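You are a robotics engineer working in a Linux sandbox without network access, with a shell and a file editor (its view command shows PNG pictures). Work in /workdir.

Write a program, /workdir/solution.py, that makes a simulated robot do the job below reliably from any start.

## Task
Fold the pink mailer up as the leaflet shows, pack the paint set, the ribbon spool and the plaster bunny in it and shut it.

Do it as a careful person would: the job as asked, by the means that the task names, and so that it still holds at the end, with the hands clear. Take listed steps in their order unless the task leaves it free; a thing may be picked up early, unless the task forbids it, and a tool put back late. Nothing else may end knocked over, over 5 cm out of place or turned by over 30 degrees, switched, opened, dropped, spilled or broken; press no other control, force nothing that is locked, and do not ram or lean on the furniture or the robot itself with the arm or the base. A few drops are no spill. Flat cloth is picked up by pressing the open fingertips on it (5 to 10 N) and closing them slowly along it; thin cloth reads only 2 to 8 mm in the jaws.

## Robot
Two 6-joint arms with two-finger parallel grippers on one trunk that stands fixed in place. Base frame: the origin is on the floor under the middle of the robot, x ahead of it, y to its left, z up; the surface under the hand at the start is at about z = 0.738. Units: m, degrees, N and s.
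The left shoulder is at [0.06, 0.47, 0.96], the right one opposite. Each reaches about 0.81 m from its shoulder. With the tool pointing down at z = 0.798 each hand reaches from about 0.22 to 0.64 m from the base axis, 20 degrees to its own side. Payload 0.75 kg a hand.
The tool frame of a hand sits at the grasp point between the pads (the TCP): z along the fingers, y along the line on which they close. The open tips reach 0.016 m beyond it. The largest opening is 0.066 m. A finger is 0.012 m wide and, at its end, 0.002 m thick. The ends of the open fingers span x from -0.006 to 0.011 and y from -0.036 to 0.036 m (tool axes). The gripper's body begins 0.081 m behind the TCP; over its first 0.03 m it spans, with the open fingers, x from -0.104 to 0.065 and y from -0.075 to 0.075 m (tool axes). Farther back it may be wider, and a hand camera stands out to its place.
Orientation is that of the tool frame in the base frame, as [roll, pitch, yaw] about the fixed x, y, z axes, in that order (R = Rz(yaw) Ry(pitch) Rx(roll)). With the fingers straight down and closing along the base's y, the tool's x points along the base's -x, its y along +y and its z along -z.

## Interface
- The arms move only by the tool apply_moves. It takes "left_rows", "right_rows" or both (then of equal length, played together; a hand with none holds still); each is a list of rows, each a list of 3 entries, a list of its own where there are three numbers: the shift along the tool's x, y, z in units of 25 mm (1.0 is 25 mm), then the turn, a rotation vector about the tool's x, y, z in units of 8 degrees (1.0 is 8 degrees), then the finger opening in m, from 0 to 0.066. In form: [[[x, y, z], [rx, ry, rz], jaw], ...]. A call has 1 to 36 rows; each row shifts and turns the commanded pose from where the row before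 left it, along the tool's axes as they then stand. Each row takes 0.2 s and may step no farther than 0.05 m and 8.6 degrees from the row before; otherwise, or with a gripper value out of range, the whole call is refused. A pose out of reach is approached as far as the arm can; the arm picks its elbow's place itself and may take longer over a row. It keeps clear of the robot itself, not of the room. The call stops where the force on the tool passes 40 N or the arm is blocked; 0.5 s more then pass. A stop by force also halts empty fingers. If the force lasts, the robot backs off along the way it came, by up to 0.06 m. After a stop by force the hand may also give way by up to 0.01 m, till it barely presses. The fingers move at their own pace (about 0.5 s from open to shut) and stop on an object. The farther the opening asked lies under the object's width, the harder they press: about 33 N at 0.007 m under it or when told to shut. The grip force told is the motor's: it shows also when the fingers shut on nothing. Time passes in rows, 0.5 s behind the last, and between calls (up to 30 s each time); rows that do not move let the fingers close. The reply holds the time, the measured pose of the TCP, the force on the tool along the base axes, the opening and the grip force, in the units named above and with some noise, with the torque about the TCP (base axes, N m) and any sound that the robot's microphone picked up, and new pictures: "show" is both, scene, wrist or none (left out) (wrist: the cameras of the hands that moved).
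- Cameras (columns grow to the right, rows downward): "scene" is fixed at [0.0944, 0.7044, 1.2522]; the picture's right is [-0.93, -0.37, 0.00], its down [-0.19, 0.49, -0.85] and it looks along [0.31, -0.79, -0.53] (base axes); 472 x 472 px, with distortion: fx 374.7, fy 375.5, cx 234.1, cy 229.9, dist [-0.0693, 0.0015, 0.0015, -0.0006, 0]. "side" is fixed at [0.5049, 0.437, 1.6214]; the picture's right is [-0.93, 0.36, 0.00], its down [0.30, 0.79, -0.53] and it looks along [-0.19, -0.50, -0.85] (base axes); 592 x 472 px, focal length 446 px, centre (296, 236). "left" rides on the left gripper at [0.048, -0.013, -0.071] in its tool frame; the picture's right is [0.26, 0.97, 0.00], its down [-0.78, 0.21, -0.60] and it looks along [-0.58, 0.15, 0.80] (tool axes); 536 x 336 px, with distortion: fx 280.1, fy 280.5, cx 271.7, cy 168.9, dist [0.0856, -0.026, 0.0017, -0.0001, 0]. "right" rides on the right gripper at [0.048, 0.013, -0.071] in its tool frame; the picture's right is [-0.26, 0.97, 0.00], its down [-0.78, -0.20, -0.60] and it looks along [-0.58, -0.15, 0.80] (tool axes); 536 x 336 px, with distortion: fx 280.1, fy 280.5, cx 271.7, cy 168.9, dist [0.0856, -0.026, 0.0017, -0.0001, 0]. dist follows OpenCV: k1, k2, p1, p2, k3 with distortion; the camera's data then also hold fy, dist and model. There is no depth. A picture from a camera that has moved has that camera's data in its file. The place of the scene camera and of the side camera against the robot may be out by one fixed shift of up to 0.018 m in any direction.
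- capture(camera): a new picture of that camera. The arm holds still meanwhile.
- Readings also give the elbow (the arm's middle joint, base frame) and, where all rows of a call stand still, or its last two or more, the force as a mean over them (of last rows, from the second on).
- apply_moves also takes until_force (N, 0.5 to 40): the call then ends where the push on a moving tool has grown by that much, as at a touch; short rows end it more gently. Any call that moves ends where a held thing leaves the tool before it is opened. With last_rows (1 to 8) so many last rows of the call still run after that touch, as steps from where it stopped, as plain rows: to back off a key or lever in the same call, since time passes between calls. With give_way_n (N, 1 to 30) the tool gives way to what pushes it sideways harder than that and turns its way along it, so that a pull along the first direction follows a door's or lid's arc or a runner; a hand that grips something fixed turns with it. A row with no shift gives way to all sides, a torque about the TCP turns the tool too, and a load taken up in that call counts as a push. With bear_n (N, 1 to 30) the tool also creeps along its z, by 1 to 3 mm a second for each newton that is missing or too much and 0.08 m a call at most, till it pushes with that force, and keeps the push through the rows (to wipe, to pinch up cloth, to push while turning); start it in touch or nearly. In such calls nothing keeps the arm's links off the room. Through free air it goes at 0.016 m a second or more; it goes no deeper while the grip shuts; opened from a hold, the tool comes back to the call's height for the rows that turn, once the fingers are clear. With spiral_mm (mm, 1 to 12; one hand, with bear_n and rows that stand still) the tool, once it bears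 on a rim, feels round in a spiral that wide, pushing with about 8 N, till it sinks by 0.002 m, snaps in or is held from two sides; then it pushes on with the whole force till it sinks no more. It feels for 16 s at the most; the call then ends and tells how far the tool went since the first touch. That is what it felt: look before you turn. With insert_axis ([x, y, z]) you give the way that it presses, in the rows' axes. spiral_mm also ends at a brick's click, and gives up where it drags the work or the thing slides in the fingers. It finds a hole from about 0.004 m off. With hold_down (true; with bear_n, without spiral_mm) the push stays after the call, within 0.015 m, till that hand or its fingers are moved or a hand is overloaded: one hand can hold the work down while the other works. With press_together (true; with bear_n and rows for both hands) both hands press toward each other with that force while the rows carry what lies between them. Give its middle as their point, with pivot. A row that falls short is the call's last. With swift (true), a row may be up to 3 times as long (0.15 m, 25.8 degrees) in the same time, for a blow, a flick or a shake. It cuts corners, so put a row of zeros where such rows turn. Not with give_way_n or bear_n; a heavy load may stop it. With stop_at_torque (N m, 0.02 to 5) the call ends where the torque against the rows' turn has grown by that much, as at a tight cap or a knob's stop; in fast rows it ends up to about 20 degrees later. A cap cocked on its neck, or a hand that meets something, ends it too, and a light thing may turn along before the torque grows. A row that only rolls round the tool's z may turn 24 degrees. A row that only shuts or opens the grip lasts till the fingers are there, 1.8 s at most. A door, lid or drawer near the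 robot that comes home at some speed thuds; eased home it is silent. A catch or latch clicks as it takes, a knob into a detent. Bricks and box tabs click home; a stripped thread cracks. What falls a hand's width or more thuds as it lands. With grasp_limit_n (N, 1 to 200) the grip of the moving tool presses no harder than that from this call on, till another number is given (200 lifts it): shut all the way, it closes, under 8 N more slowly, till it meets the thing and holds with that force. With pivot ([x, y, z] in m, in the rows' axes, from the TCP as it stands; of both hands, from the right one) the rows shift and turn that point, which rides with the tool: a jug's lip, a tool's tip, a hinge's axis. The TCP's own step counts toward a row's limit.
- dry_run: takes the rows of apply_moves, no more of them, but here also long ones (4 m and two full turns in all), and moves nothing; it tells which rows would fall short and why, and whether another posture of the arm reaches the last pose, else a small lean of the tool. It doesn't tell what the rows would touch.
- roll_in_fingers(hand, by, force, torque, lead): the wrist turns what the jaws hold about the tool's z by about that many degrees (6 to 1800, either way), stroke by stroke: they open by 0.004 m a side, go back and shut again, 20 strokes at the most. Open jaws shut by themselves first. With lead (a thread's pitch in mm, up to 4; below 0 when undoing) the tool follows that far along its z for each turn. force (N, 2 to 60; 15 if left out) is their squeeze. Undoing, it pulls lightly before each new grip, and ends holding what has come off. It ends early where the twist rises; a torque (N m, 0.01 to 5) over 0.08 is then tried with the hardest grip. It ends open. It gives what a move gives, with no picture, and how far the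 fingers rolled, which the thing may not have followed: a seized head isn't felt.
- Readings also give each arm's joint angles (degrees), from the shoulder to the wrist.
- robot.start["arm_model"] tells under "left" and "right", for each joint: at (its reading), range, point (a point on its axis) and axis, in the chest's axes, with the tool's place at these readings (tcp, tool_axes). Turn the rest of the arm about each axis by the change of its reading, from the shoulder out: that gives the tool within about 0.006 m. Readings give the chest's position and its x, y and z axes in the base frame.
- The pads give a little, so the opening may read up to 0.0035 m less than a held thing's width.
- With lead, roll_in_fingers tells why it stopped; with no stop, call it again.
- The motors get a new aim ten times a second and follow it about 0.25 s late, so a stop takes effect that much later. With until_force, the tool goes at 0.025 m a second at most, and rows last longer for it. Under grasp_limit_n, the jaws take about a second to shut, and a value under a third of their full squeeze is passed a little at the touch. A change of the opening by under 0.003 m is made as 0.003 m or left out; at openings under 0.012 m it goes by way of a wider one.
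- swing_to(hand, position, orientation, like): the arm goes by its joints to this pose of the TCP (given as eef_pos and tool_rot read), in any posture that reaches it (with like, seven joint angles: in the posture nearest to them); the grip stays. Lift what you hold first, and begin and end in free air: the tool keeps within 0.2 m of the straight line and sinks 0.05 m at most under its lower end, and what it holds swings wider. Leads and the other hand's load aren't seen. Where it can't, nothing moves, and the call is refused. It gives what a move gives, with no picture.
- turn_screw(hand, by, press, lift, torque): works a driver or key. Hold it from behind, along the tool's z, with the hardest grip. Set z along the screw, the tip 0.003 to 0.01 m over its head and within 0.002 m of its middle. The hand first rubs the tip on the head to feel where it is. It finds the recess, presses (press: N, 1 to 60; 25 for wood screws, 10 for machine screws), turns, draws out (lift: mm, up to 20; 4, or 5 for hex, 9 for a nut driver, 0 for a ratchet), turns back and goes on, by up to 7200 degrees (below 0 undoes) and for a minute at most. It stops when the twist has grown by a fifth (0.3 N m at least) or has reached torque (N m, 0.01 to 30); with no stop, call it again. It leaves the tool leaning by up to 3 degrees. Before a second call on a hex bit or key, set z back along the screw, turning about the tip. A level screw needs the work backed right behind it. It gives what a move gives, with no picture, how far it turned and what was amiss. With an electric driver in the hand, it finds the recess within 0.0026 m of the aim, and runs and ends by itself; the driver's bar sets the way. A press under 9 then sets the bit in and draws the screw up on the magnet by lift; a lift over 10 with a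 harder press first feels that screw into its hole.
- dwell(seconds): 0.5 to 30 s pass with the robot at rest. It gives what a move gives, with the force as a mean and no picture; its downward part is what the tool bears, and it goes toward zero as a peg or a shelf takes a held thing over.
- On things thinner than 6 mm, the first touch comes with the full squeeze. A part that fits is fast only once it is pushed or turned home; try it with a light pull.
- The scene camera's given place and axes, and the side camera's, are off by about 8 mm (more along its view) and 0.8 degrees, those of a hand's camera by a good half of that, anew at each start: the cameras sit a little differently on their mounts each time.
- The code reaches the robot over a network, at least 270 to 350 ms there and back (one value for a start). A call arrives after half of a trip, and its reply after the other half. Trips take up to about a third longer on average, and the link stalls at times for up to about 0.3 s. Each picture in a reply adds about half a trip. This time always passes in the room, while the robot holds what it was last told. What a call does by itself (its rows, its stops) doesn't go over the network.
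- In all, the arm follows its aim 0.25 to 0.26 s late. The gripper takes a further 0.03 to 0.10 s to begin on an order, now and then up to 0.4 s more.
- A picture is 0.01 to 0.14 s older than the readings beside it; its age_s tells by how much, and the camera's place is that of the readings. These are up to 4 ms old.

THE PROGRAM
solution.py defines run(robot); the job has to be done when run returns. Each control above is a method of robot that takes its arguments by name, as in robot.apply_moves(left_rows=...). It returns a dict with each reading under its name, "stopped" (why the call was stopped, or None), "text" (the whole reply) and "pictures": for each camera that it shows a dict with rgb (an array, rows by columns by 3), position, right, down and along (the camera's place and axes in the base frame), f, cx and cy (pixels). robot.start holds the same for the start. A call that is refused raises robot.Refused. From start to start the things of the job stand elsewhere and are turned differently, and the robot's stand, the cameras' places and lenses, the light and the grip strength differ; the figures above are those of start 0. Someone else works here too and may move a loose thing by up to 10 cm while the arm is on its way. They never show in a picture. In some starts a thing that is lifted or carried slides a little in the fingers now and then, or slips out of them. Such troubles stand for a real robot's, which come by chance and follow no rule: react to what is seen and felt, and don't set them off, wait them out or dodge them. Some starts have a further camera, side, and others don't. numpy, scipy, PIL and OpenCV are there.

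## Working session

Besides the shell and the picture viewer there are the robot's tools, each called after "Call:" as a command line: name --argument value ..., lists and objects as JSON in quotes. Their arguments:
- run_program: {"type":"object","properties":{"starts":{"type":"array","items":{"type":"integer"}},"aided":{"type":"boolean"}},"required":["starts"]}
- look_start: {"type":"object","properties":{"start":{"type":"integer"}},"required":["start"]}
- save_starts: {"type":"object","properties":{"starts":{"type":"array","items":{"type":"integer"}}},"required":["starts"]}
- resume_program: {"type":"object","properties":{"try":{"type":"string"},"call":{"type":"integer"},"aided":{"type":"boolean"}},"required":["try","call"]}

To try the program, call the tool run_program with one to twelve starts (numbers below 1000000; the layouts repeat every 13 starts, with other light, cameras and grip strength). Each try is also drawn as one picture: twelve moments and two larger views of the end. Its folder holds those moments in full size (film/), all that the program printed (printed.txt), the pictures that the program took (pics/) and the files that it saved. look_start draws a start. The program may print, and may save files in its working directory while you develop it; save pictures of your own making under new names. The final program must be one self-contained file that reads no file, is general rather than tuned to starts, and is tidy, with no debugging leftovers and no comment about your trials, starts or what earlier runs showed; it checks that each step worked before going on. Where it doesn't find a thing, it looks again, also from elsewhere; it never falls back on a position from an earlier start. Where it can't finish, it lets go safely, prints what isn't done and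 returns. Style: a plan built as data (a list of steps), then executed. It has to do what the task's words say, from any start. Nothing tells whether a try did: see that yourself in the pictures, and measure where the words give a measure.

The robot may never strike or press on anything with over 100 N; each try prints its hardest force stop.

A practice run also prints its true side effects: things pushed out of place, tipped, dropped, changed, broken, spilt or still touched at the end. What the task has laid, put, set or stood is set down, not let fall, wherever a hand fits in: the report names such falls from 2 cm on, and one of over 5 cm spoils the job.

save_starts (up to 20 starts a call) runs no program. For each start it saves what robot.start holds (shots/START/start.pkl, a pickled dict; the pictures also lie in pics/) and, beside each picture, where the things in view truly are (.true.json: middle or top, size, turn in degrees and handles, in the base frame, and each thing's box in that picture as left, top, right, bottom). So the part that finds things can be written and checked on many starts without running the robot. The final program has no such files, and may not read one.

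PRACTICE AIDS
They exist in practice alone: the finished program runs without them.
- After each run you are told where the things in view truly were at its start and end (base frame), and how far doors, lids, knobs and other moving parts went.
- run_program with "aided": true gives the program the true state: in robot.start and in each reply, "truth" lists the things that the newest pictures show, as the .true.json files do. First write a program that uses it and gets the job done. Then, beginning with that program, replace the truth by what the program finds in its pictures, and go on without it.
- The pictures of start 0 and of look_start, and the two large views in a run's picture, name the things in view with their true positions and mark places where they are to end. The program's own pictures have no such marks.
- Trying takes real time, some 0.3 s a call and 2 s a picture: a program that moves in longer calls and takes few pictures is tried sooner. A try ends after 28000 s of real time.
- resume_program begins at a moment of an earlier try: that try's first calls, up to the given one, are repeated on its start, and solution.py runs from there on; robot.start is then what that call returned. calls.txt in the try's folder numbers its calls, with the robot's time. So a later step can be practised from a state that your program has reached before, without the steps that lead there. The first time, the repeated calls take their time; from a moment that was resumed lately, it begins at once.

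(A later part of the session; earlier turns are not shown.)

```bash
cd /workdir && cat src/50_motion.py src/55_survey.py src/60_bench.py
```

```text
# ---------------------------------------------------------------- moving the arms

OPEN = 66.0
ROW_TIME, MOST_ROWS = 0.2, 36
STIFFNESS = np.array([43, 265, 227, 80, 37, 10.4])


def hand_pose(place, heading=0.0, lean=0.0, twist=0.0):
    """Fingers that lean from straight down so as to point toward the heading.

    The twist is the bearing of the hand's camera from the fingers before they lean.
    """
    down = turn(twist * Z) @ np.diag([1.0, -1, -1])
    return pose(place, turn(lean * np.array([sin(heading), -cos(heading), 0])) @ down)


def backed(tip, by):
    return tip @ pose(-by * Z)


def mirrored(hand, frame):
    """A pose of the left hand as it is, or its mirror image for the right hand."""
    flip = np.diag([1, SIDE[hand], 1, 1])
    return flip @ frame @ flip


def give(hand, joints, push):
    """By how much the soft joints yield when the fingertips push with this force."""
    if not np.any(push):
        return np.zeros(6)
    levers = np.array([forward(hand, joints + 0.01 * one)[:3, 3] for one in np.eye(6)]) - forward(hand, joints)[:3, 3]
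    return np.degrees(levers / 1000 / np.radians(0.01) @ push / STIFFNESS)


@dataclass
class Aim:
    """Where the fingertips are to be, how far open (None: as they are) and how they are to push."""
    pose: np.ndarray
    jaw: float = None
    push: np.ndarray = field(default_factory=lambda: np.zeros(3))

    def toward(self, goal, count):
        jaws = np.linspace(self.jaw, self.jaw if goal.jaw is None else goal.jaw, count + 1)[1:]
        pushes = np.linspace(self.push, goal.push, count + 1)[1:]
        return [Aim(*parts) for parts in zip(between(self.pose, goal.pose, count), jaws, pushes)]


class Arm:
    """One arm's commands. Each joint is led by as much as its friction holds it back."""

    def __init__(self, hand, reading):
        self.hand = hand
        self.jaw = OPEN
        self.restart(reading)
        self.lead = np.array([[-0.3, -1.8, -1.0, -0.3, -0.15, -0.35], [0.3, -0.5, 0.1, 0.35, 0.3, 0.5]])

    def led(self):
        rising = (1 + self.sense) / 2
        lead = (1 - rising) * self.lead[0] + rising * self.lead[1]
        return forward(self.hand, self.aim + lead + give(self.hand, self.aim, self.push))

    def lead_to(self, joints, aim):
        self.sense = np.clip(self.sense + (joints - self.aim) / 0.04, -1, 1)
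        self.aim, self.push = joints, aim.push
        return self.led(), aim.jaw

    def row(self, command, jaw):
        step = TIP_FROM_TCP @ inverse(self.command) @ command @ inverse(TIP_FROM_TCP)
        self.command, self.jaw = command, jaw
        return [(step[:3, 3] / 25).tolist(), (turn_vector(step[:3, :3]) / 8).tolist(), float(np.clip(jaw, 0, OPEN)) / 1000]

    def restart(self, reading):
        """After a stop the robot goes on from about where the arm has got to."""
        self.aim, self.command = read_joints(reading, self.hand), read_pose(reading, self.hand)
        self.sense, self.push, self.exact = np.zeros(6), np.zeros(3), False

    def learn(self, joints):
        """Adjusts the leads by how far the joints came to rest from their aim, in free air."""
        short = np.clip(self.aim - joints, -0.6, 0.6)
        self.lead[0] += 0.7 * short * (self.sense == -1)
        self.lead[1] += 0.7 * short * (self.sense == 1)


class Rig:
    """The robot, moved by true poses of its fingertips."""

    def __init__(self, robot):
        self.robot, self.reading = robot, robot.start
        self.calibration = Calibration()
        self.arms = {hand: Arm(hand, robot.start) for hand in HANDS}
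        self.fixed_cameras = [name for name in ("scene", "side") if name in robot.start["pictures"]]
        self.clicks = 0

    def tip(self, hand):
        return self.calibration.true_pose(hand, read_joints(self.reading, hand))

    def aim(self, hand):
        return self.calibration.true_pose(hand, self.arms[hand].aim)

    def gap(self, hand):
        return 1000 * self.reading[hand + "_finger_gap"]

    def reaches(self, hand, tip):
        return within_range(self.calibration.joints_for(hand, tip))

    def look(self, name):
        picture = Picture(name, self.robot.capture(camera=name)["pictures"][name], self.reading)
        picture.camera = self.calibration.camera(picture)
        return picture

    def anchor(self, hand):
        """Makes the robot's own command known exactly; the hand must be in free air."""
        arm = self.arms[hand]
        tcp = arm.command @ inverse(TIP_FROM_TCP)
        self.reading = self.robot.swing_to(
            hand=hand, position=(tcp[:3, 3] / 1000).tolist(), like=self.reading[hand + "_joint angles"],
            orientation=Rotation.from_matrix(tcp[:3, :3]).as_euler("xyz", degrees=True).tolist())
        arm.exact = True

    def send(self, commands, rest=0, carrying=False, **options):
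        """Plays equally long lists of commands and openings for one hand or both.

        The robot stops whenever card slides off the fingers; unless something is carried, it is sent on.
        """
        arms = [self.arms[hand] for hand in commands]
        stages = list(zip(*commands.values()))
        stages += stages[-1:] * rest
        while stages:
            rows, begun = [[] for _ in arms], []
            for index, stage in enumerate(stages):
                steps = [distance(arm.command, command) for arm, (command, _) in zip(arms, stage)]
                count = int(np.ceil(max(1, *(max(shift / 45, spin / 8.4) for shift, spin in steps))))
                if begun and len(begun) + count > MOST_ROWS:
                    break
                begun += [index] * count
                for arm, own, (command, jaw) in zip(arms, rows, stage):
                    own += [arm.row(part, jaw) for part in between(arm.command, command, count)]
            self.reading = self.robot.apply_moves(**{arm.hand + "_rows": own for arm, own in zip(arms, rows)}, **options)
            self.clicks += self.reading["text"].count("click")
            stopped, done = self.reading["stopped"], begun[-1] + 1
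            if stopped and "left the tool" in stopped and not carrying:
                row = re.search(r"row (\d+)", stopped)
                done = begun[min(int(row[1]), len(begun)) - 1 if row else -1]
                for arm in arms:
                    arm.command, arm.exact = read_pose(self.reading, arm.hand), False
            elif stopped or "out of reach" in self.reading["text"]:
                for arm in arms:
                    arm.restart(self.reading)
                raise Trouble(stopped or "an arm fell short of its aim")
            stages = stages[done:]

    def room(self, aims, obstacles=None):
        """How far the hands at these aims keep from the robot and the obstacles."""
        tips = {hand: aims[hand].pose if hand in aims else self.tip(hand) for hand in HANDS}
        gaps = {hand: aims[hand].jaw if hand in aims else self.gap(hand) for hand in HANDS}
        room = [hands_apart(tips, gaps)]
        for hand, aim in aims.items():
            joints = self.calibration.joints_for(hand, aim.pose)
            if not within_range(joints):
                return -np.inf
            room.append(off_platform(forward(hand, joints + give(hand, joints, aim.push)), aim.jaw))
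            if obstacles is not None:
                room.append(hand_solid(round(aim.jaw)).away(carry(inverse(aim.pose), obstacles)).min())
        return min(room)

    def vet(self, ways):
        """Refuses ways that an arm cannot go, or on which a hand would meet the robot."""
        room = [self.room(dict(zip(ways, stage))) for stage in zip(*ways.values())]
        if not min(room) > min(3, room[0] - 3):
            raise Trouble("an arm cannot follow its path")

    def move(self, paths, speed=120.0, rest=0, **options):
        """Takes the hands through their lists of aims, in step with each other."""
        ways = {hand: [Aim(self.aim(hand), self.arms[hand].jaw, self.arms[hand].push)] for hand in paths}
        for stage in zip(*paths.values()):
            count = 1
            for hand, goal in zip(paths, stage):
                last = ways[hand][-1]
                shift, spin = distance(last.pose, goal.pose)
                strain = np.abs(give(hand, self.arms[hand].aim, goal.push - last.push)).max()
                count = max(count, int(np.ceil(max(shift / (speed * ROW_TIME), spin / 7, strain))))
            for hand, goal in zip(paths, stage):
                ways[hand] += ways[hand][-1].toward(goal, count)
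        ways = {hand: way[1:] for hand, way in ways.items()}
        self.vet(ways)
        self.send({hand: [self.arms[hand].lead_to(self.calibration.joints_for(hand, aim.pose), aim) for aim in way]
                   for hand, way in ways.items()}, rest, **options)

    def leg(self, hand, start, end):
        """Aims along a straight line on which the wrist turns as its joints would have it."""
        first, last = (self.calibration.joints_for(hand, aim.pose) for aim in (start, end))
        if first is None or last is None:
            return [end]
        count = 1 + int(max(np.abs(last - first).max() / 7, distance(start.pose, end.pose)[0] / 20))
        aims = start.toward(end, count)
        if distance(start.pose, end.pose)[1] > 60:
            for aim, joints in zip(aims, np.linspace(first, last, count + 1)[1:]):
                aim.pose[:3, :3] = self.calibration.true_pose(hand, joints)[:3, :3]
        return aims

    def travel(self, hand, goal, jaw, obstacles):
        """Takes a hand to the goal by the shortest of a few ways round that keeps clear."""
        start, end = Aim(self.aim(hand), max(self.arms[hand].jaw, self.gap(hand))), Aim(goal, jaw)

        def exits(tip):
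            places = [tip, *(shifted(tip, by * Z) for by in (30, 80, 160)), *(backed(tip, by) for by in (40, 110))]
            return places + [shifted(place, (-30, 110 * SIDE[hand], 0)) for place in places[:4]]

        def length(ends):
            return np.linalg.norm(np.diff([tip[:3, 3] for tip in (start.pose, *ends, goal)], axis=0), axis=1).sum()

        def wanted(aim):
            return min(14, *(room - 2 + 0.1 * distance(aim.pose, near.pose)[0] for near, room in tight))

        tight = [(aim, self.room({hand: aim}, obstacles)) for aim in (start, end)]
        for slack in (0, 8):
            for out, back in sorted(product(exits(start.pose), exits(goal)), key=length):
                corners = [start, Aim(out, start.jaw), Aim(back, jaw), end]
                legs = [self.leg(hand, *pair) for pair in zip(corners, corners[1:])]
                if all(self.room({hand: aim}, obstacles) > wanted(aim) - slack for aim in corners + sum(legs, [])):
                    return self.move({hand: [Aim(aim.pose) for aim in legs[0]] + legs[1] + legs[2]}, speed=200)
        raise Trouble(f"the {hand} hand finds no clear way")

    def wait(self, seconds):
        self.reading = self.robot.dwell(seconds=seconds)

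    def press_on(self, hand, force):
        self.move({hand: [Aim(self.aim(hand), push=self.arms[hand].push - force * Z)]})

    def settle(self, hand, tolerance=1.5, tries=3):
        """Brings a hand that is in free air onto its aim."""
        arm = self.arms[hand]
        for attempt in range(tries + 1):
            joints = read_joints(self.reading, hand)
            arm.learn(joints)
            if distance(self.tip(hand), self.aim(hand))[0] <= tolerance or attempt == tries:
                return
            off = np.abs(arm.aim - joints) > 0.12
            arm.sense[off] = np.sign(arm.aim - joints)[off]
            self.send({hand: [(arm.led(), arm.jaw)]}, rest=1)


# ---------------------------------------------------------------- calibrating

HOME = hand_pose((330, 300, 980), twist=120)
VIEWS = (((0, 200, 230), -90, 0, 90), ((70, 110, 150), 0, 10, 130), ((0, 130, 130), -130, 25, 60),
         ((10, 60, 130), -60, 15, 180), ((100, 160, 140), -150, 20, 20), ((-10, 170, 120), -10, 25, 150),
         ((40, 190, 150), 150, 12, 80))


def calibrate(rig):
    """Looks at the flat blank from many sides to learn where it, the cameras and the fingers truly are."""
    rig.calibration = calibration = Calibration()
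    rig.move({hand: [Aim(mirrored(hand, HOME), OPEN)] for hand in HANDS}, speed=200)
    for hand in HANDS:
        rig.anchor(hand)
    pictures = [rig.look(name) for name in rig.fixed_cameras]
    finds = [search_blank(picture, TABLE_ROUGHLY) for picture in pictures]
    blank = max(finds, key=lambda find: find[0])[1]
    calibration.values["blank"] = np.r_[blank[:3, 3], yaw_of(blank)]
    calibration.matches += filter(None, [match_blank(picture, find[1], (7, 5, 3, 2)) for picture, find in zip(pictures, finds)])
    for hand in HANDS:
        pictures, matched = [], 0
        for view in VIEWS:
            tip = shifted(mirrored(hand, hand_pose(*view)), (320, blank[1, 3] / 2, TABLE_ROUGHLY))
            if not rig.reaches(hand, tip):
                continue
            rig.move({hand: [Aim(tip)]}, speed=150, rest=1)
            rig.settle(hand, tries=0)
            pictures.append(rig.look(hand))
            match = match_blank(pictures[-1], calibration.blank if matched else search_blank(pictures[-1], TABLE_ROUGHLY)[1])
            if match:
                matched += 1
                calibration.matches.append(match)
                calibration.solve()
        rig.move({hand: [Aim(mirrored(hand, HOME))]}, speed=200)
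        if matched < 5:
            raise Trouble(f"the {hand} camera does not find the flat mailer")
        calibration.fingers[hand] = FingerMatch(pictures)
        calibration.values[hand] = calibration.fingers[hand].six
        calibration.solve()
    if calibration.errors().max() > 3:
        raise Trouble("the pictures of the flat mailer do not agree")


# ---------------------------------------------------------------- working on the mailer

PARK = hand_pose((330, 330, 930), -90, 10, 120)
HOOK_LEAN, HOOK_JAW, HOOK_FORCE = 7, 54, 6
TABLE_FRICTION = 0.3


def toward(heading, rise=0):
    return np.array([cos(heading) * cos(rise), sin(heading) * cos(rise), sin(rise)])


def pad_pose(place, heading, lean, twist, gap):
    """A hand whose rear finger, seen along the heading, ends at this place."""
    tip = hand_pose(place, heading, lean, twist)
    return tip @ pose((0, np.sign(tip[:3, 1] @ toward(heading)) * gap / 2, 0))


def grasp(panel, place, bearing, camera, folds):
    """A hand that pinches a panel at that place of the flat blank, reaching in from that bearing,
    with its camera to the left (1) or the right (-1) of the bearing."""
    across, along = toward(bearing + 90 * camera), -toward(bearing)
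    flat = pose((*place, CARD / 2), np.column_stack([across, np.cross(along, across), along]))
    return panel_frames(folds)[panel] @ flat


def lowest(tip, gap):
    return carry(tip, list(product((-5, 5), (-gap / 2 - 1.5, gap / 2 + 1.5), [0])))[:, 2].min()


class Hand:
    """One hand, moved in the mailer's frame. The right hand sees that frame mirrored, so that
    v is positive on each hand's own side and one stroke serves for both."""

    def __init__(self, job, name):
        self.job, self.rig, self.name = job, job.rig, name
        self.flip = np.array([1, SIDE[name], 1])

    @property
    def other(self):
        return self.job.hands[OTHER[self.name]]

    @property
    def tip(self):
        return mirrored(self.name, inverse(self.job.frame) @ self.rig.tip(self.name))

    @property
    def aim(self):
        return mirrored(self.name, inverse(self.job.frame) @ self.rig.aim(self.name))

    @property
    def gap(self):
        return self.rig.gap(self.name)

    def in_room(self, aim):
        aim = aim if isinstance(aim, Aim) else Aim(aim)
        frame = self.job.frame
        return Aim(frame @ mirrored(self.name, aim.pose), aim.jaw, frame[:3, :3] @ (self.flip * aim.push))

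    def follow(self, *aims, speed=60, rest=0, **options):
        """Goes through the aims; if the other hand holds the card down, it bears against the pushes."""
        paths = {self.name: [self.in_room(aim) for aim in aims]}
        holder = self.other.name
        held = self.rig.arms[holder].push
        if held[2] < -10 and (any(aim.push[:2].any() for aim in paths[self.name]) or held[:2].any()):
            paths[holder] = [Aim(self.rig.aim(holder), push=np.r_[-0.6 * aim.push[:2], held[2]])
                             for aim in paths[self.name]]
        self.rig.move(paths, speed, rest, **options)

    def travel(self, goal, jaw=OPEN):
        self.rig.travel(self.name, self.in_room(goal).pose, jaw, self.job.obstacles())

    def settle(self):
        self.rig.settle(self.name)

    def park(self):
        self.rig.travel(self.name, mirrored(self.name, PARK), OPEN, self.job.obstacles())

    def grip(self, jaw):
        self.follow(Aim(self.aim, jaw), rest=2)

    def pinch(self, what):
        self.grip(0)
        if not 1.0 < self.gap < 12:
            raise Trouble(f"the fingers missed {what}")

    def let_go(self, jaw=30, back=50):
        self.follow(self.tip)
        self.grip(jaw)
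        self.follow(backed(self.aim, back), speed=100)

    def hold_down(self, place, stance, force=20, jaw=OPEN):
        """Presses the card onto the table with the fingertips."""
        tip = hand_pose((*place, 0), *stance)
        tip = shifted(tip, (CARD - lowest(tip, jaw)) * Z)
        self.travel(shifted(tip, 18 * Z), jaw)
        self.follow(shifted(tip, 6 * Z), speed=40)
        self.settle()
        self.follow(tip, Aim(tip, push=-force * Z), speed=20)

    def let_up(self):
        self.follow(self.tip, shifted(self.tip, 15 * Z), speed=100)

    def crease(self, direction):
        """Presses on that way until the fingertips are at their aim, and gives the crease time to set."""
        push = self.job.frame[:3, :3].T @ self.rig.arms[self.name].push * self.flip
        for _ in range(4):
            short = (self.aim - self.tip)[:3, 3] @ direction
            push = push + np.clip(0.6 * short, 0, 3) * direction
            self.follow(Aim(self.aim, push=push), rest=6)
        if (self.aim - self.tip)[:3, 3] @ direction > 8:
            raise Trouble("the wall does not fold far enough")

    def slide_to(self, place):
        """Slides the mailer to that place by what the fingers pinch or press on."""
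        job, goal = self.job, level_pose(*place[:2], self.job.frame[2, 3], place[2])
        held, down = self.tip, -self.rig.arms[self.name].push[2]
        aim = shifted(held, (self.aim - held)[2, 3] * Z)
        for _ in range(3):
            shift, spin = distance(job.frame, goal)
            if shift < 4 and spin < 2:
                return
            way = unit(((goal - job.frame) @ mirrored(self.name, held))[:3, 3])
            push = min(down, 15) * (TABLE_FRICTION * way - Z)
            start, end = (frame @ mirrored(self.name, aim) for frame in (job.frame, goal))
            self.rig.move({self.name: [Aim(start, push=push), Aim(end, push=push), Aim(end, push=-down * Z)]}, 80)
            reached = self.rig.tip(self.name) @ inverse(mirrored(self.name, held))
            job.frame = level_pose(*reached[:2, 3], goal[2, 3], yaw_of(reached))


@dataclass
class FlatPanel:
    """A panel that lies flat on a hand's side of the mailer, to be stood up by its outer edge."""
    hand: Hand
    u: float
    crease: float
    length: float

    def pad(self, angle, beyond=0.0, above=0.0, gap=HOOK_JAW, lean=HOOK_LEAN):
        """The hand with its outer fingertip at the edge of the panel when that is raised so far."""
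        place = (self.u, self.crease + beyond, above) + self.length * toward(90, angle)
        return pad_pose(place, -90, lean, 180, gap)

    def hook(self):
        """Bears against the edge with one fingertip and lifts it by friction, so that it stays ajar."""
        def lifting(angles):
            return [Aim(self.pad(angle), push=-HOOK_FORCE * toward(90, max(angle - 8, 0.75 * angle)))
                    for angle in angles]

        hand = self.hand
        hand.travel(self.pad(0, 3.5, 25, OPEN))
        hand.follow(self.pad(0, 3.5, 7, OPEN), speed=50)
        hand.settle()
        for _ in range(6):
            height = lowest(hand.tip, OPEN)
            if height < 0.5:
                break
            hand.follow(shifted(hand.aim, -max(0.7, 0.8 * height) * Z), speed=20)
        hand.follow(Aim(hand.aim, HOOK_JAW), rest=1)
        hand.follow(Aim(shifted(hand.aim, 2.5 * Y), push=-HOOK_FORCE * Y - 2 * Z))
        hand.follow(*lifting((0, 4)), speed=3)
        hand.follow(*lifting((8, 14, 20)), speed=10)
        hand.follow(*lifting((30, 40, 50)), speed=25, rest=5)
        hand.follow(self.pad(50), self.pad(50, 25), self.pad(22, 9, 13), self.pad(22, 9, -16))

    def sweep_up(self, start, under, force):
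        """Swings the panel upright with its edge on the outer finger's pad, and pinches it from above."""
        def upright(depth):
            return hand_pose((self.u, self.crease, self.length - depth), twist=180)

        self.hand.follow(*[Aim(self.pad(angle, 0, -under, lean=lean), push=-push * toward(90, angle / 2))
                           for angle, lean, push in np.linspace((start, HOOK_LEAN, force), (64, 0, 1), 5)],
                         Aim(upright(20), 14), upright(30), speed=40)
        self.hand.pinch("the raised panel")
```

```bash
cd /workdir && cat src/70_folding.py src/72_lid.py
```

```text
# ---------------------------------------------------------------- folding

BACK_WALL_PLACE, FRONT_WALL_PLACE, EAR_PLACE = (318, 102, 24), (402, 36, -8), (368, 38, 0)
OVERFOLD = 148
END = {"front": -1, "back": 1}


def ear_grasp(end, wall, ear, reach=24, slant=45):
    return grasp(f"left {end} ear", (92 * END[end], 90 + reach), 90 - slant * END[end], 1,
                 {f"{end} wall": wall, f"left {end} ear": ear})


def lid_grasp(wall, slope, place=(220, 40), bearing=45):
    return grasp("lid", place, bearing, 1, {"back wall": wall, "lid": slope - wall})


def take_ear(job, end):
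    ear = FlatPanel(job.left, 90 * END[end], 90, 55)
    ear.hook()
    ear.sweep_up(22, 17, 1)
    job.expect({f"left {end} ear": 87})


def raise_back_wall(job):
    left, right = job.left, job.right
    right.hold_down((88, 70), (-80, 40, 100))
    job.locate()
    take_ear(job, "back")
    right.let_up()
    right.park()
    left.slide_to(BACK_WALL_PLACE)
    right.hold_down((-52, 33), (-67, 40, -67))
    job.locate()
    left.grip(14)
    left.follow(ear_grasp("back", 0, 90))
    left.pinch("the ear")
    left.follow(*[ear_grasp("back", wall, ear) for wall, ear in
                  ((20, 80), (40, 60), (60, 35), (80, 0), (95, -30), (105, -45))], rest=10)
    left.follow(*[ear_grasp("back", wall, ear) for wall, ear in ((85, -25), (70, -10))])
    left.grip(50)
    job.expect(back_wall=52, left_back_ear=0)
    left.follow(backed(left.aim, 50))
    job.locate()
    left.travel(lid_grasp(52, 52, (200, 165), 60))
    left.follow(lid_grasp(52, 52, (200, 120), 60), lid_grasp(52, 52, (220, 100)), lid_grasp(52, 52))
    left.pinch("the lid")
    for wall, slope, force in ((70, 52, 4), (90, 50, 5), (120, 50, 6), (OVERFOLD, 52, 9)):
        left.follow(Aim(lid_grasp(wall, slope), push=force * toward(0, wall + 90)), speed=40)
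    left.crease(toward(0, OVERFOLD + 90))
    left.follow(*[lid_grasp(wall, slope) for wall, slope in ((130, 44), (110, 37), (88, 32))])
    job.expect(back_wall=80, lid=-54, left_back_ear=-22, right_back_ear=-22)
    left.grip(40)
    left.follow(lid_grasp(82, 27, (220, 115)), lid_grasp(82, 27, (192, 115), 95))
    left.pinch("the lid's wing")
    right.let_up()
    right.park()
    left.slide_to(FRONT_WALL_PLACE)
    left.grip(40)
    left.follow(backed(left.aim, 45))
    left.park()


def raise_front_wall(job):
    left, right = job.left, job.right
    job.locate()
    right.hold_down((-88, 60), (-90, 30, 90))
    job.locate()
    take_ear(job, "front")
    right.let_up()
    right.hold_down((30, 40), (0, 0, 0))
    job.locate()
    left.grip(14)
    left.follow(ear_grasp("front", 0, 90))
    left.pinch("the ear")
    for wall, ear in ((20, 80), (40, 60), (60, 35), (80, 5), (100, -25), (125, -45), (OVERFOLD, -50)):
        job.expect(front_wall=wall, left_front_ear=ear)
        left.follow(Aim(ear_grasp("front", wall, ear), push=6 * (wall > 130) * toward(180, wall + 90)))
    left.crease(toward(180, OVERFOLD + 90))
    left.follow(*[ear_grasp("front", wall, ear) for wall, ear in ((130, -40), (110, -30), (90, -25))])
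    job.expect(front_wall=90, left_front_ear=-25, right_front_ear=-25)
    left.grip(40)
    left.follow(backed(left.aim, 50))
    left.park()


def ear_top_grasp(end, wall, ear, slant=80):
    return grasp(f"left {end} ear", (103 * END[end], 120), 90 - slant * END[end], 1,
                 {f"{end} wall": wall, f"left {end} ear": ear})


def fold_ear(job, side, end):
    hand, name = job.hands[side], f"{side} {end} ear"
    wall, ear = job.folds[f"{end} wall"], max(job.folds[name], -15)
    hand.travel(backed(ear_top_grasp(end, wall, ear, 32), 45), 38)
    hand.follow(ear_top_grasp(end, wall, ear, 32), Aim(ear_top_grasp(end, wall, 15, 38), 24),
                ear_top_grasp(end, wall, 45, 60), Aim(ear_top_grasp(end, 86, 65), 14))
    hand.pinch("the ear")
    hand.follow(*[ear_top_grasp(end, 88, ear) for ear in np.linspace(75, 153, 6)], rest=20)
    hand.follow(*[ear_top_grasp(end, 88, ear) for ear in (135, 115, 95)])
    job.expect({name: 90})
    hand.let_go()


def side_folds(outer, roll):
    return {"left outer wall": outer, "left wall top": roll / 2, "left inner wall": roll / 2}


def straddle(outer, inner):
    """The hand whose two fingertips are at these places (v, w) across the side wall."""
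    span = np.subtract(inner, outer)
    lean = np.degrees(np.arctan2(span[1], -span[0]))
    return Aim(hand_pose((30, *(outer + span / 2)), -90, lean, 180), min(OPEN, np.linalg.norm(span)))


def hold_front_wall(hand):
    tip = grasp("front wall", (-103, 42), 150, 1, {"front wall": 88})
    hand.travel(backed(tip, 45), 30)
    hand.follow(tip)
    hand.pinch("the front wall")
    hand.follow(Aim(tip, push=-8 * Z))


def raise_side_wall(job, side):
    hand = job.hands[side]

    def inner_grasp(outer, roll):
        return grasp("left inner wall", (0, 206), 90, 1, side_folds(outer, roll))

    hand.other.slide_to((388, -35 * SIDE[side], 0))
    job.locate()
    wall, held = FlatPanel(hand, 0, 165, 72.2), hand.other.aim
    hand.travel(wall.pad(0, 8, 25, OPEN))
    hand.follow(wall.pad(0, 8, 4, OPEN))
    hand.settle()
    hand.other.follow(turn_about((59, 0, 0), 12 * Y) @ held)
    hand.follow(Aim(wall.pad(0, -3, 4), HOOK_JAW), Aim(wall.pad(0, -3, 4), push=-2 * Y), speed=20)
    hand.other.follow(held, Aim(held, push=-8 * Z))
    wall.sweep_up(12, 11, 5)
    hand.follow(inner_grasp(0, 90), inner_grasp(2, 110), rest=10)
    hand.follow(*[inner_grasp(*angles) for angles in ((25, 82), (45, 58), (68, 34))], rest=10)
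    hand.follow(inner_grasp(50, 42), inner_grasp(36, 48))
    job.expect({f"{side} outer wall": 35, f"{side} wall top": 0, f"{side} inner wall": 48})
    hand.let_go()


def roll_side_wall(job, side):
    hand = job.hands[side]
    start = straddle((215, 44), (183, 76))
    hand.travel(start.pose, start.jaw)
    hand.follow(straddle((167, 44), (135, 76)), straddle((136, 54), (104, 86)), straddle((113, 54), (81, 86)))
    hand.follow(*[straddle((96, min(54, w)), (v, w)) for v, w in ((60, 80), (56, 65), (58, 52), (66, 42), (76, 38), (83, 38))],
                speed=20)
    hand.grip(0)
    job.expect({f"{side} outer wall": 90, f"{side} wall top": 60, f"{side} inner wall": 120})


def lock_side_wall(job, side):
    hand, other = job.hands[side], job.hands[OTHER[side]]
    other.let_go()
    job.locate()
    top = hand_pose((-36, -89, 75), -5, 49, 88) @ pose((0, 3, 0))
    other.travel(shifted(top, (-6, 0, 12)), 6)
    other.follow(shifted(top, 5 * Z))
    other.settle()
    other.follow(top, Aim(top, push=-10 * Z), speed=20)
    heard = job.rig.clicks
    for force in (20, 22, 25):
        hand.grip(12)
        other.follow(Aim(top, push=-force * Z), rest=10)
        hand.follow(Aim(hand.aim, 0), rest=10)
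        hand.grip(14)
        if job.rig.clicks > heard:
            break
    hand.grip(36)
    job.expect({f"{side} wall top": 90, f"{side} inner wall": 90, "back wall": 88})
    other.follow(other.tip, shifted(other.tip, (-4, 0, 8)), backed(shifted(other.tip, 8 * Z), 40))
    hand.follow(backed(hand.aim, 55))


# ---------------------------------------------------------------- the lid

def lid_folds(slope, flap=0):
    return {"back wall": 89, "lid": slope - 89, "tuck flap": flap}


def lid_slope(job):
    return job.folds["back wall"] + job.folds["lid"]


def flap_grasp(slope, flap):
    return grasp("tuck flap", (281, 60), 80, -1, lid_folds(slope, flap))


def fold_flap(job):
    hand, slope = job.left, lid_slope(job)
    hand.travel(backed(flap_grasp(slope, 0), 40), 50)
    hand.follow(flap_grasp(slope, 0))
    hand.pinch("the tuck flap")
    hand.follow(*[flap_grasp(slope, flap) for flap in np.linspace(15, 135, 9)], rest=20)
    hand.follow(*[flap_grasp(slope, flap) for flap in (120, 100, 82)])
    job.expect(tuck_flap=80)
    hand.let_go(back=40)


def fork(slope, wing, radius, slack, force=0, tilt=20):
    """The hand with its upper fingertip against the outside of the wing and its lower finger under the lid."""
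    jaw = max(12, radius * sin(wing - tilt) + slack)
    place = (196, 81.5, CARD / 2) + radius * toward(90, wing)
    return Aim(panel_frames(lid_folds(slope))["lid"] @ pad_pose(place, -90, 90 - tilt, 180, -jaw), jaw, -force * Y)


def fold_wing(job, side):
    hand, name = job.hands[side], f"{side} lid wing"

    def wing_grasp(wing):
        return grasp("left lid wing", (196, 122), 75, 1, {**lid_folds(slope), "left lid wing": wing})

    hand.other.hold_down((27, 0), (0, 15, 0))
    job.locate()
    slope = lid_slope(job)
    hand.travel(backed(wing_grasp(0), 40), 50)
    hand.follow(wing_grasp(0))
    hand.pinch("the lid's wing")
    hand.follow(*map(wing_grasp, (25, 50, 75, 100)), rest=10)
    hand.follow(*map(wing_grasp, (80, 55)))
    job.expect({name: 55})
    hand.let_go(back=35)
    start = fork(slope, 25, 85, 12)
    hand.travel(start.pose, start.jaw)
    hand.follow(*[fork(slope, wing, 44, 12, force) for wing, force in ((40, 0), (60, 1.5), (85, 2.4), (110, 2.2), (130, 1.8))],
                speed=40)
    hand.follow(fork(slope, 149, 44, 2, 1.2), speed=30, rest=20)
    job.expect({name: 88})
    hand.follow(fork(slope, 125, 44, 12), fork(slope, 95, 44, 12), fork(slope, 50, 60, 25))


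def corner_straddle(slope, flap, on_lid=32, on_flap=32, slant=45, v=25):
    """The hand with one fingertip on the lid and the other on the tuck flap, so far from their crease."""
    frames = panel_frames(lid_folds(slope, flap))
    rear = carry(frames["lid"], (242.4 - on_lid, v, 0))
    front = carry(frames["tuck flap"], (242.4 + on_flap, v, 0))
    across = unit(rear - front)
    along = cos(slant) * np.cross(Y, across) - sin(slant) * Y
    return Aim(pose((rear + front) / 2, np.column_stack([np.cross(across, along), across, along])),
               min(OPEN, np.linalg.norm(front - rear)))


def raise_lid(job):
    hand, slope = job.left, lid_slope(job)

    def wing_grasp(slope):
        return grasp("left lid wing", (192, 116), 50, 1, {**lid_folds(slope), "left lid wing": 88})

    hand.travel(backed(wing_grasp(slope), 45), 30)
    hand.follow(wing_grasp(slope))
    hand.pinch("the lid's wing")
    for part in np.linspace(slope, 118, 5):
        job.expect(lid=part - 89)
        hand.follow(Aim(wing_grasp(part), push=-2.5 * Z))
    hand.follow(Aim(wing_grasp(118), push=-2.5 * Z), rest=15)
    hand.follow(wing_grasp(106))
    job.expect(lid=15)
    hand.let_go(back=40)


def shut_lid(job):
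    hand, slope = job.left, lid_slope(job)
    start = corner_straddle(slope, 77, slant=40)
    hand.travel(backed(start.pose, 45), OPEN)
    hand.follow(start.pose)
    for slope, flap, slant, force in ((slope, 85, 40, 2), (110, 105, 38, 4), (120, 115, 36, 3), (130, 118, 34, 2), (140, 118, 32, 2),
                                      (150, 118, 30, 2), (160, 116, 30, 2)):
        job.expect(lid_folds(slope, flap))
        hand.follow(replace(corner_straddle(slope, flap, slant=slant), push=-force * Z), speed=30)


def lid_press(slope, jaw, lean=0, slant=25, force=2):
    """The hand with its rear fingertip on the lid."""
    place = carry(panel_frames(lid_folds(slope))["lid"], (210, 25, 0))
    axes = turn(-lean * Y) @ turn(-slant * X) @ hand_pose(place, twist=90)[:3, :3]
    return Aim(pose(place, axes) @ pose((0, -jaw / 2, 0)), jaw, -force * Z)


def press_lid(job):
    hand = job.left
    hand.follow(lid_press(160, 38, 15, 30), lid_press(160, 60), speed=30)
    for slope in (165, 170, 175, 180):
        job.expect(lid_folds(slope, 90))
        hand.follow(lid_press(slope, 60), speed=20)
    for force in (5, 10, 15):
        hand.follow(lid_press(180, 60, force=force), rest=5)
    hand.follow(hand.tip)
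    hand.follow(shifted(hand.tip, 10 * Z), speed=20)
    hand.follow(shifted(hand.tip, 60 * Z))
```

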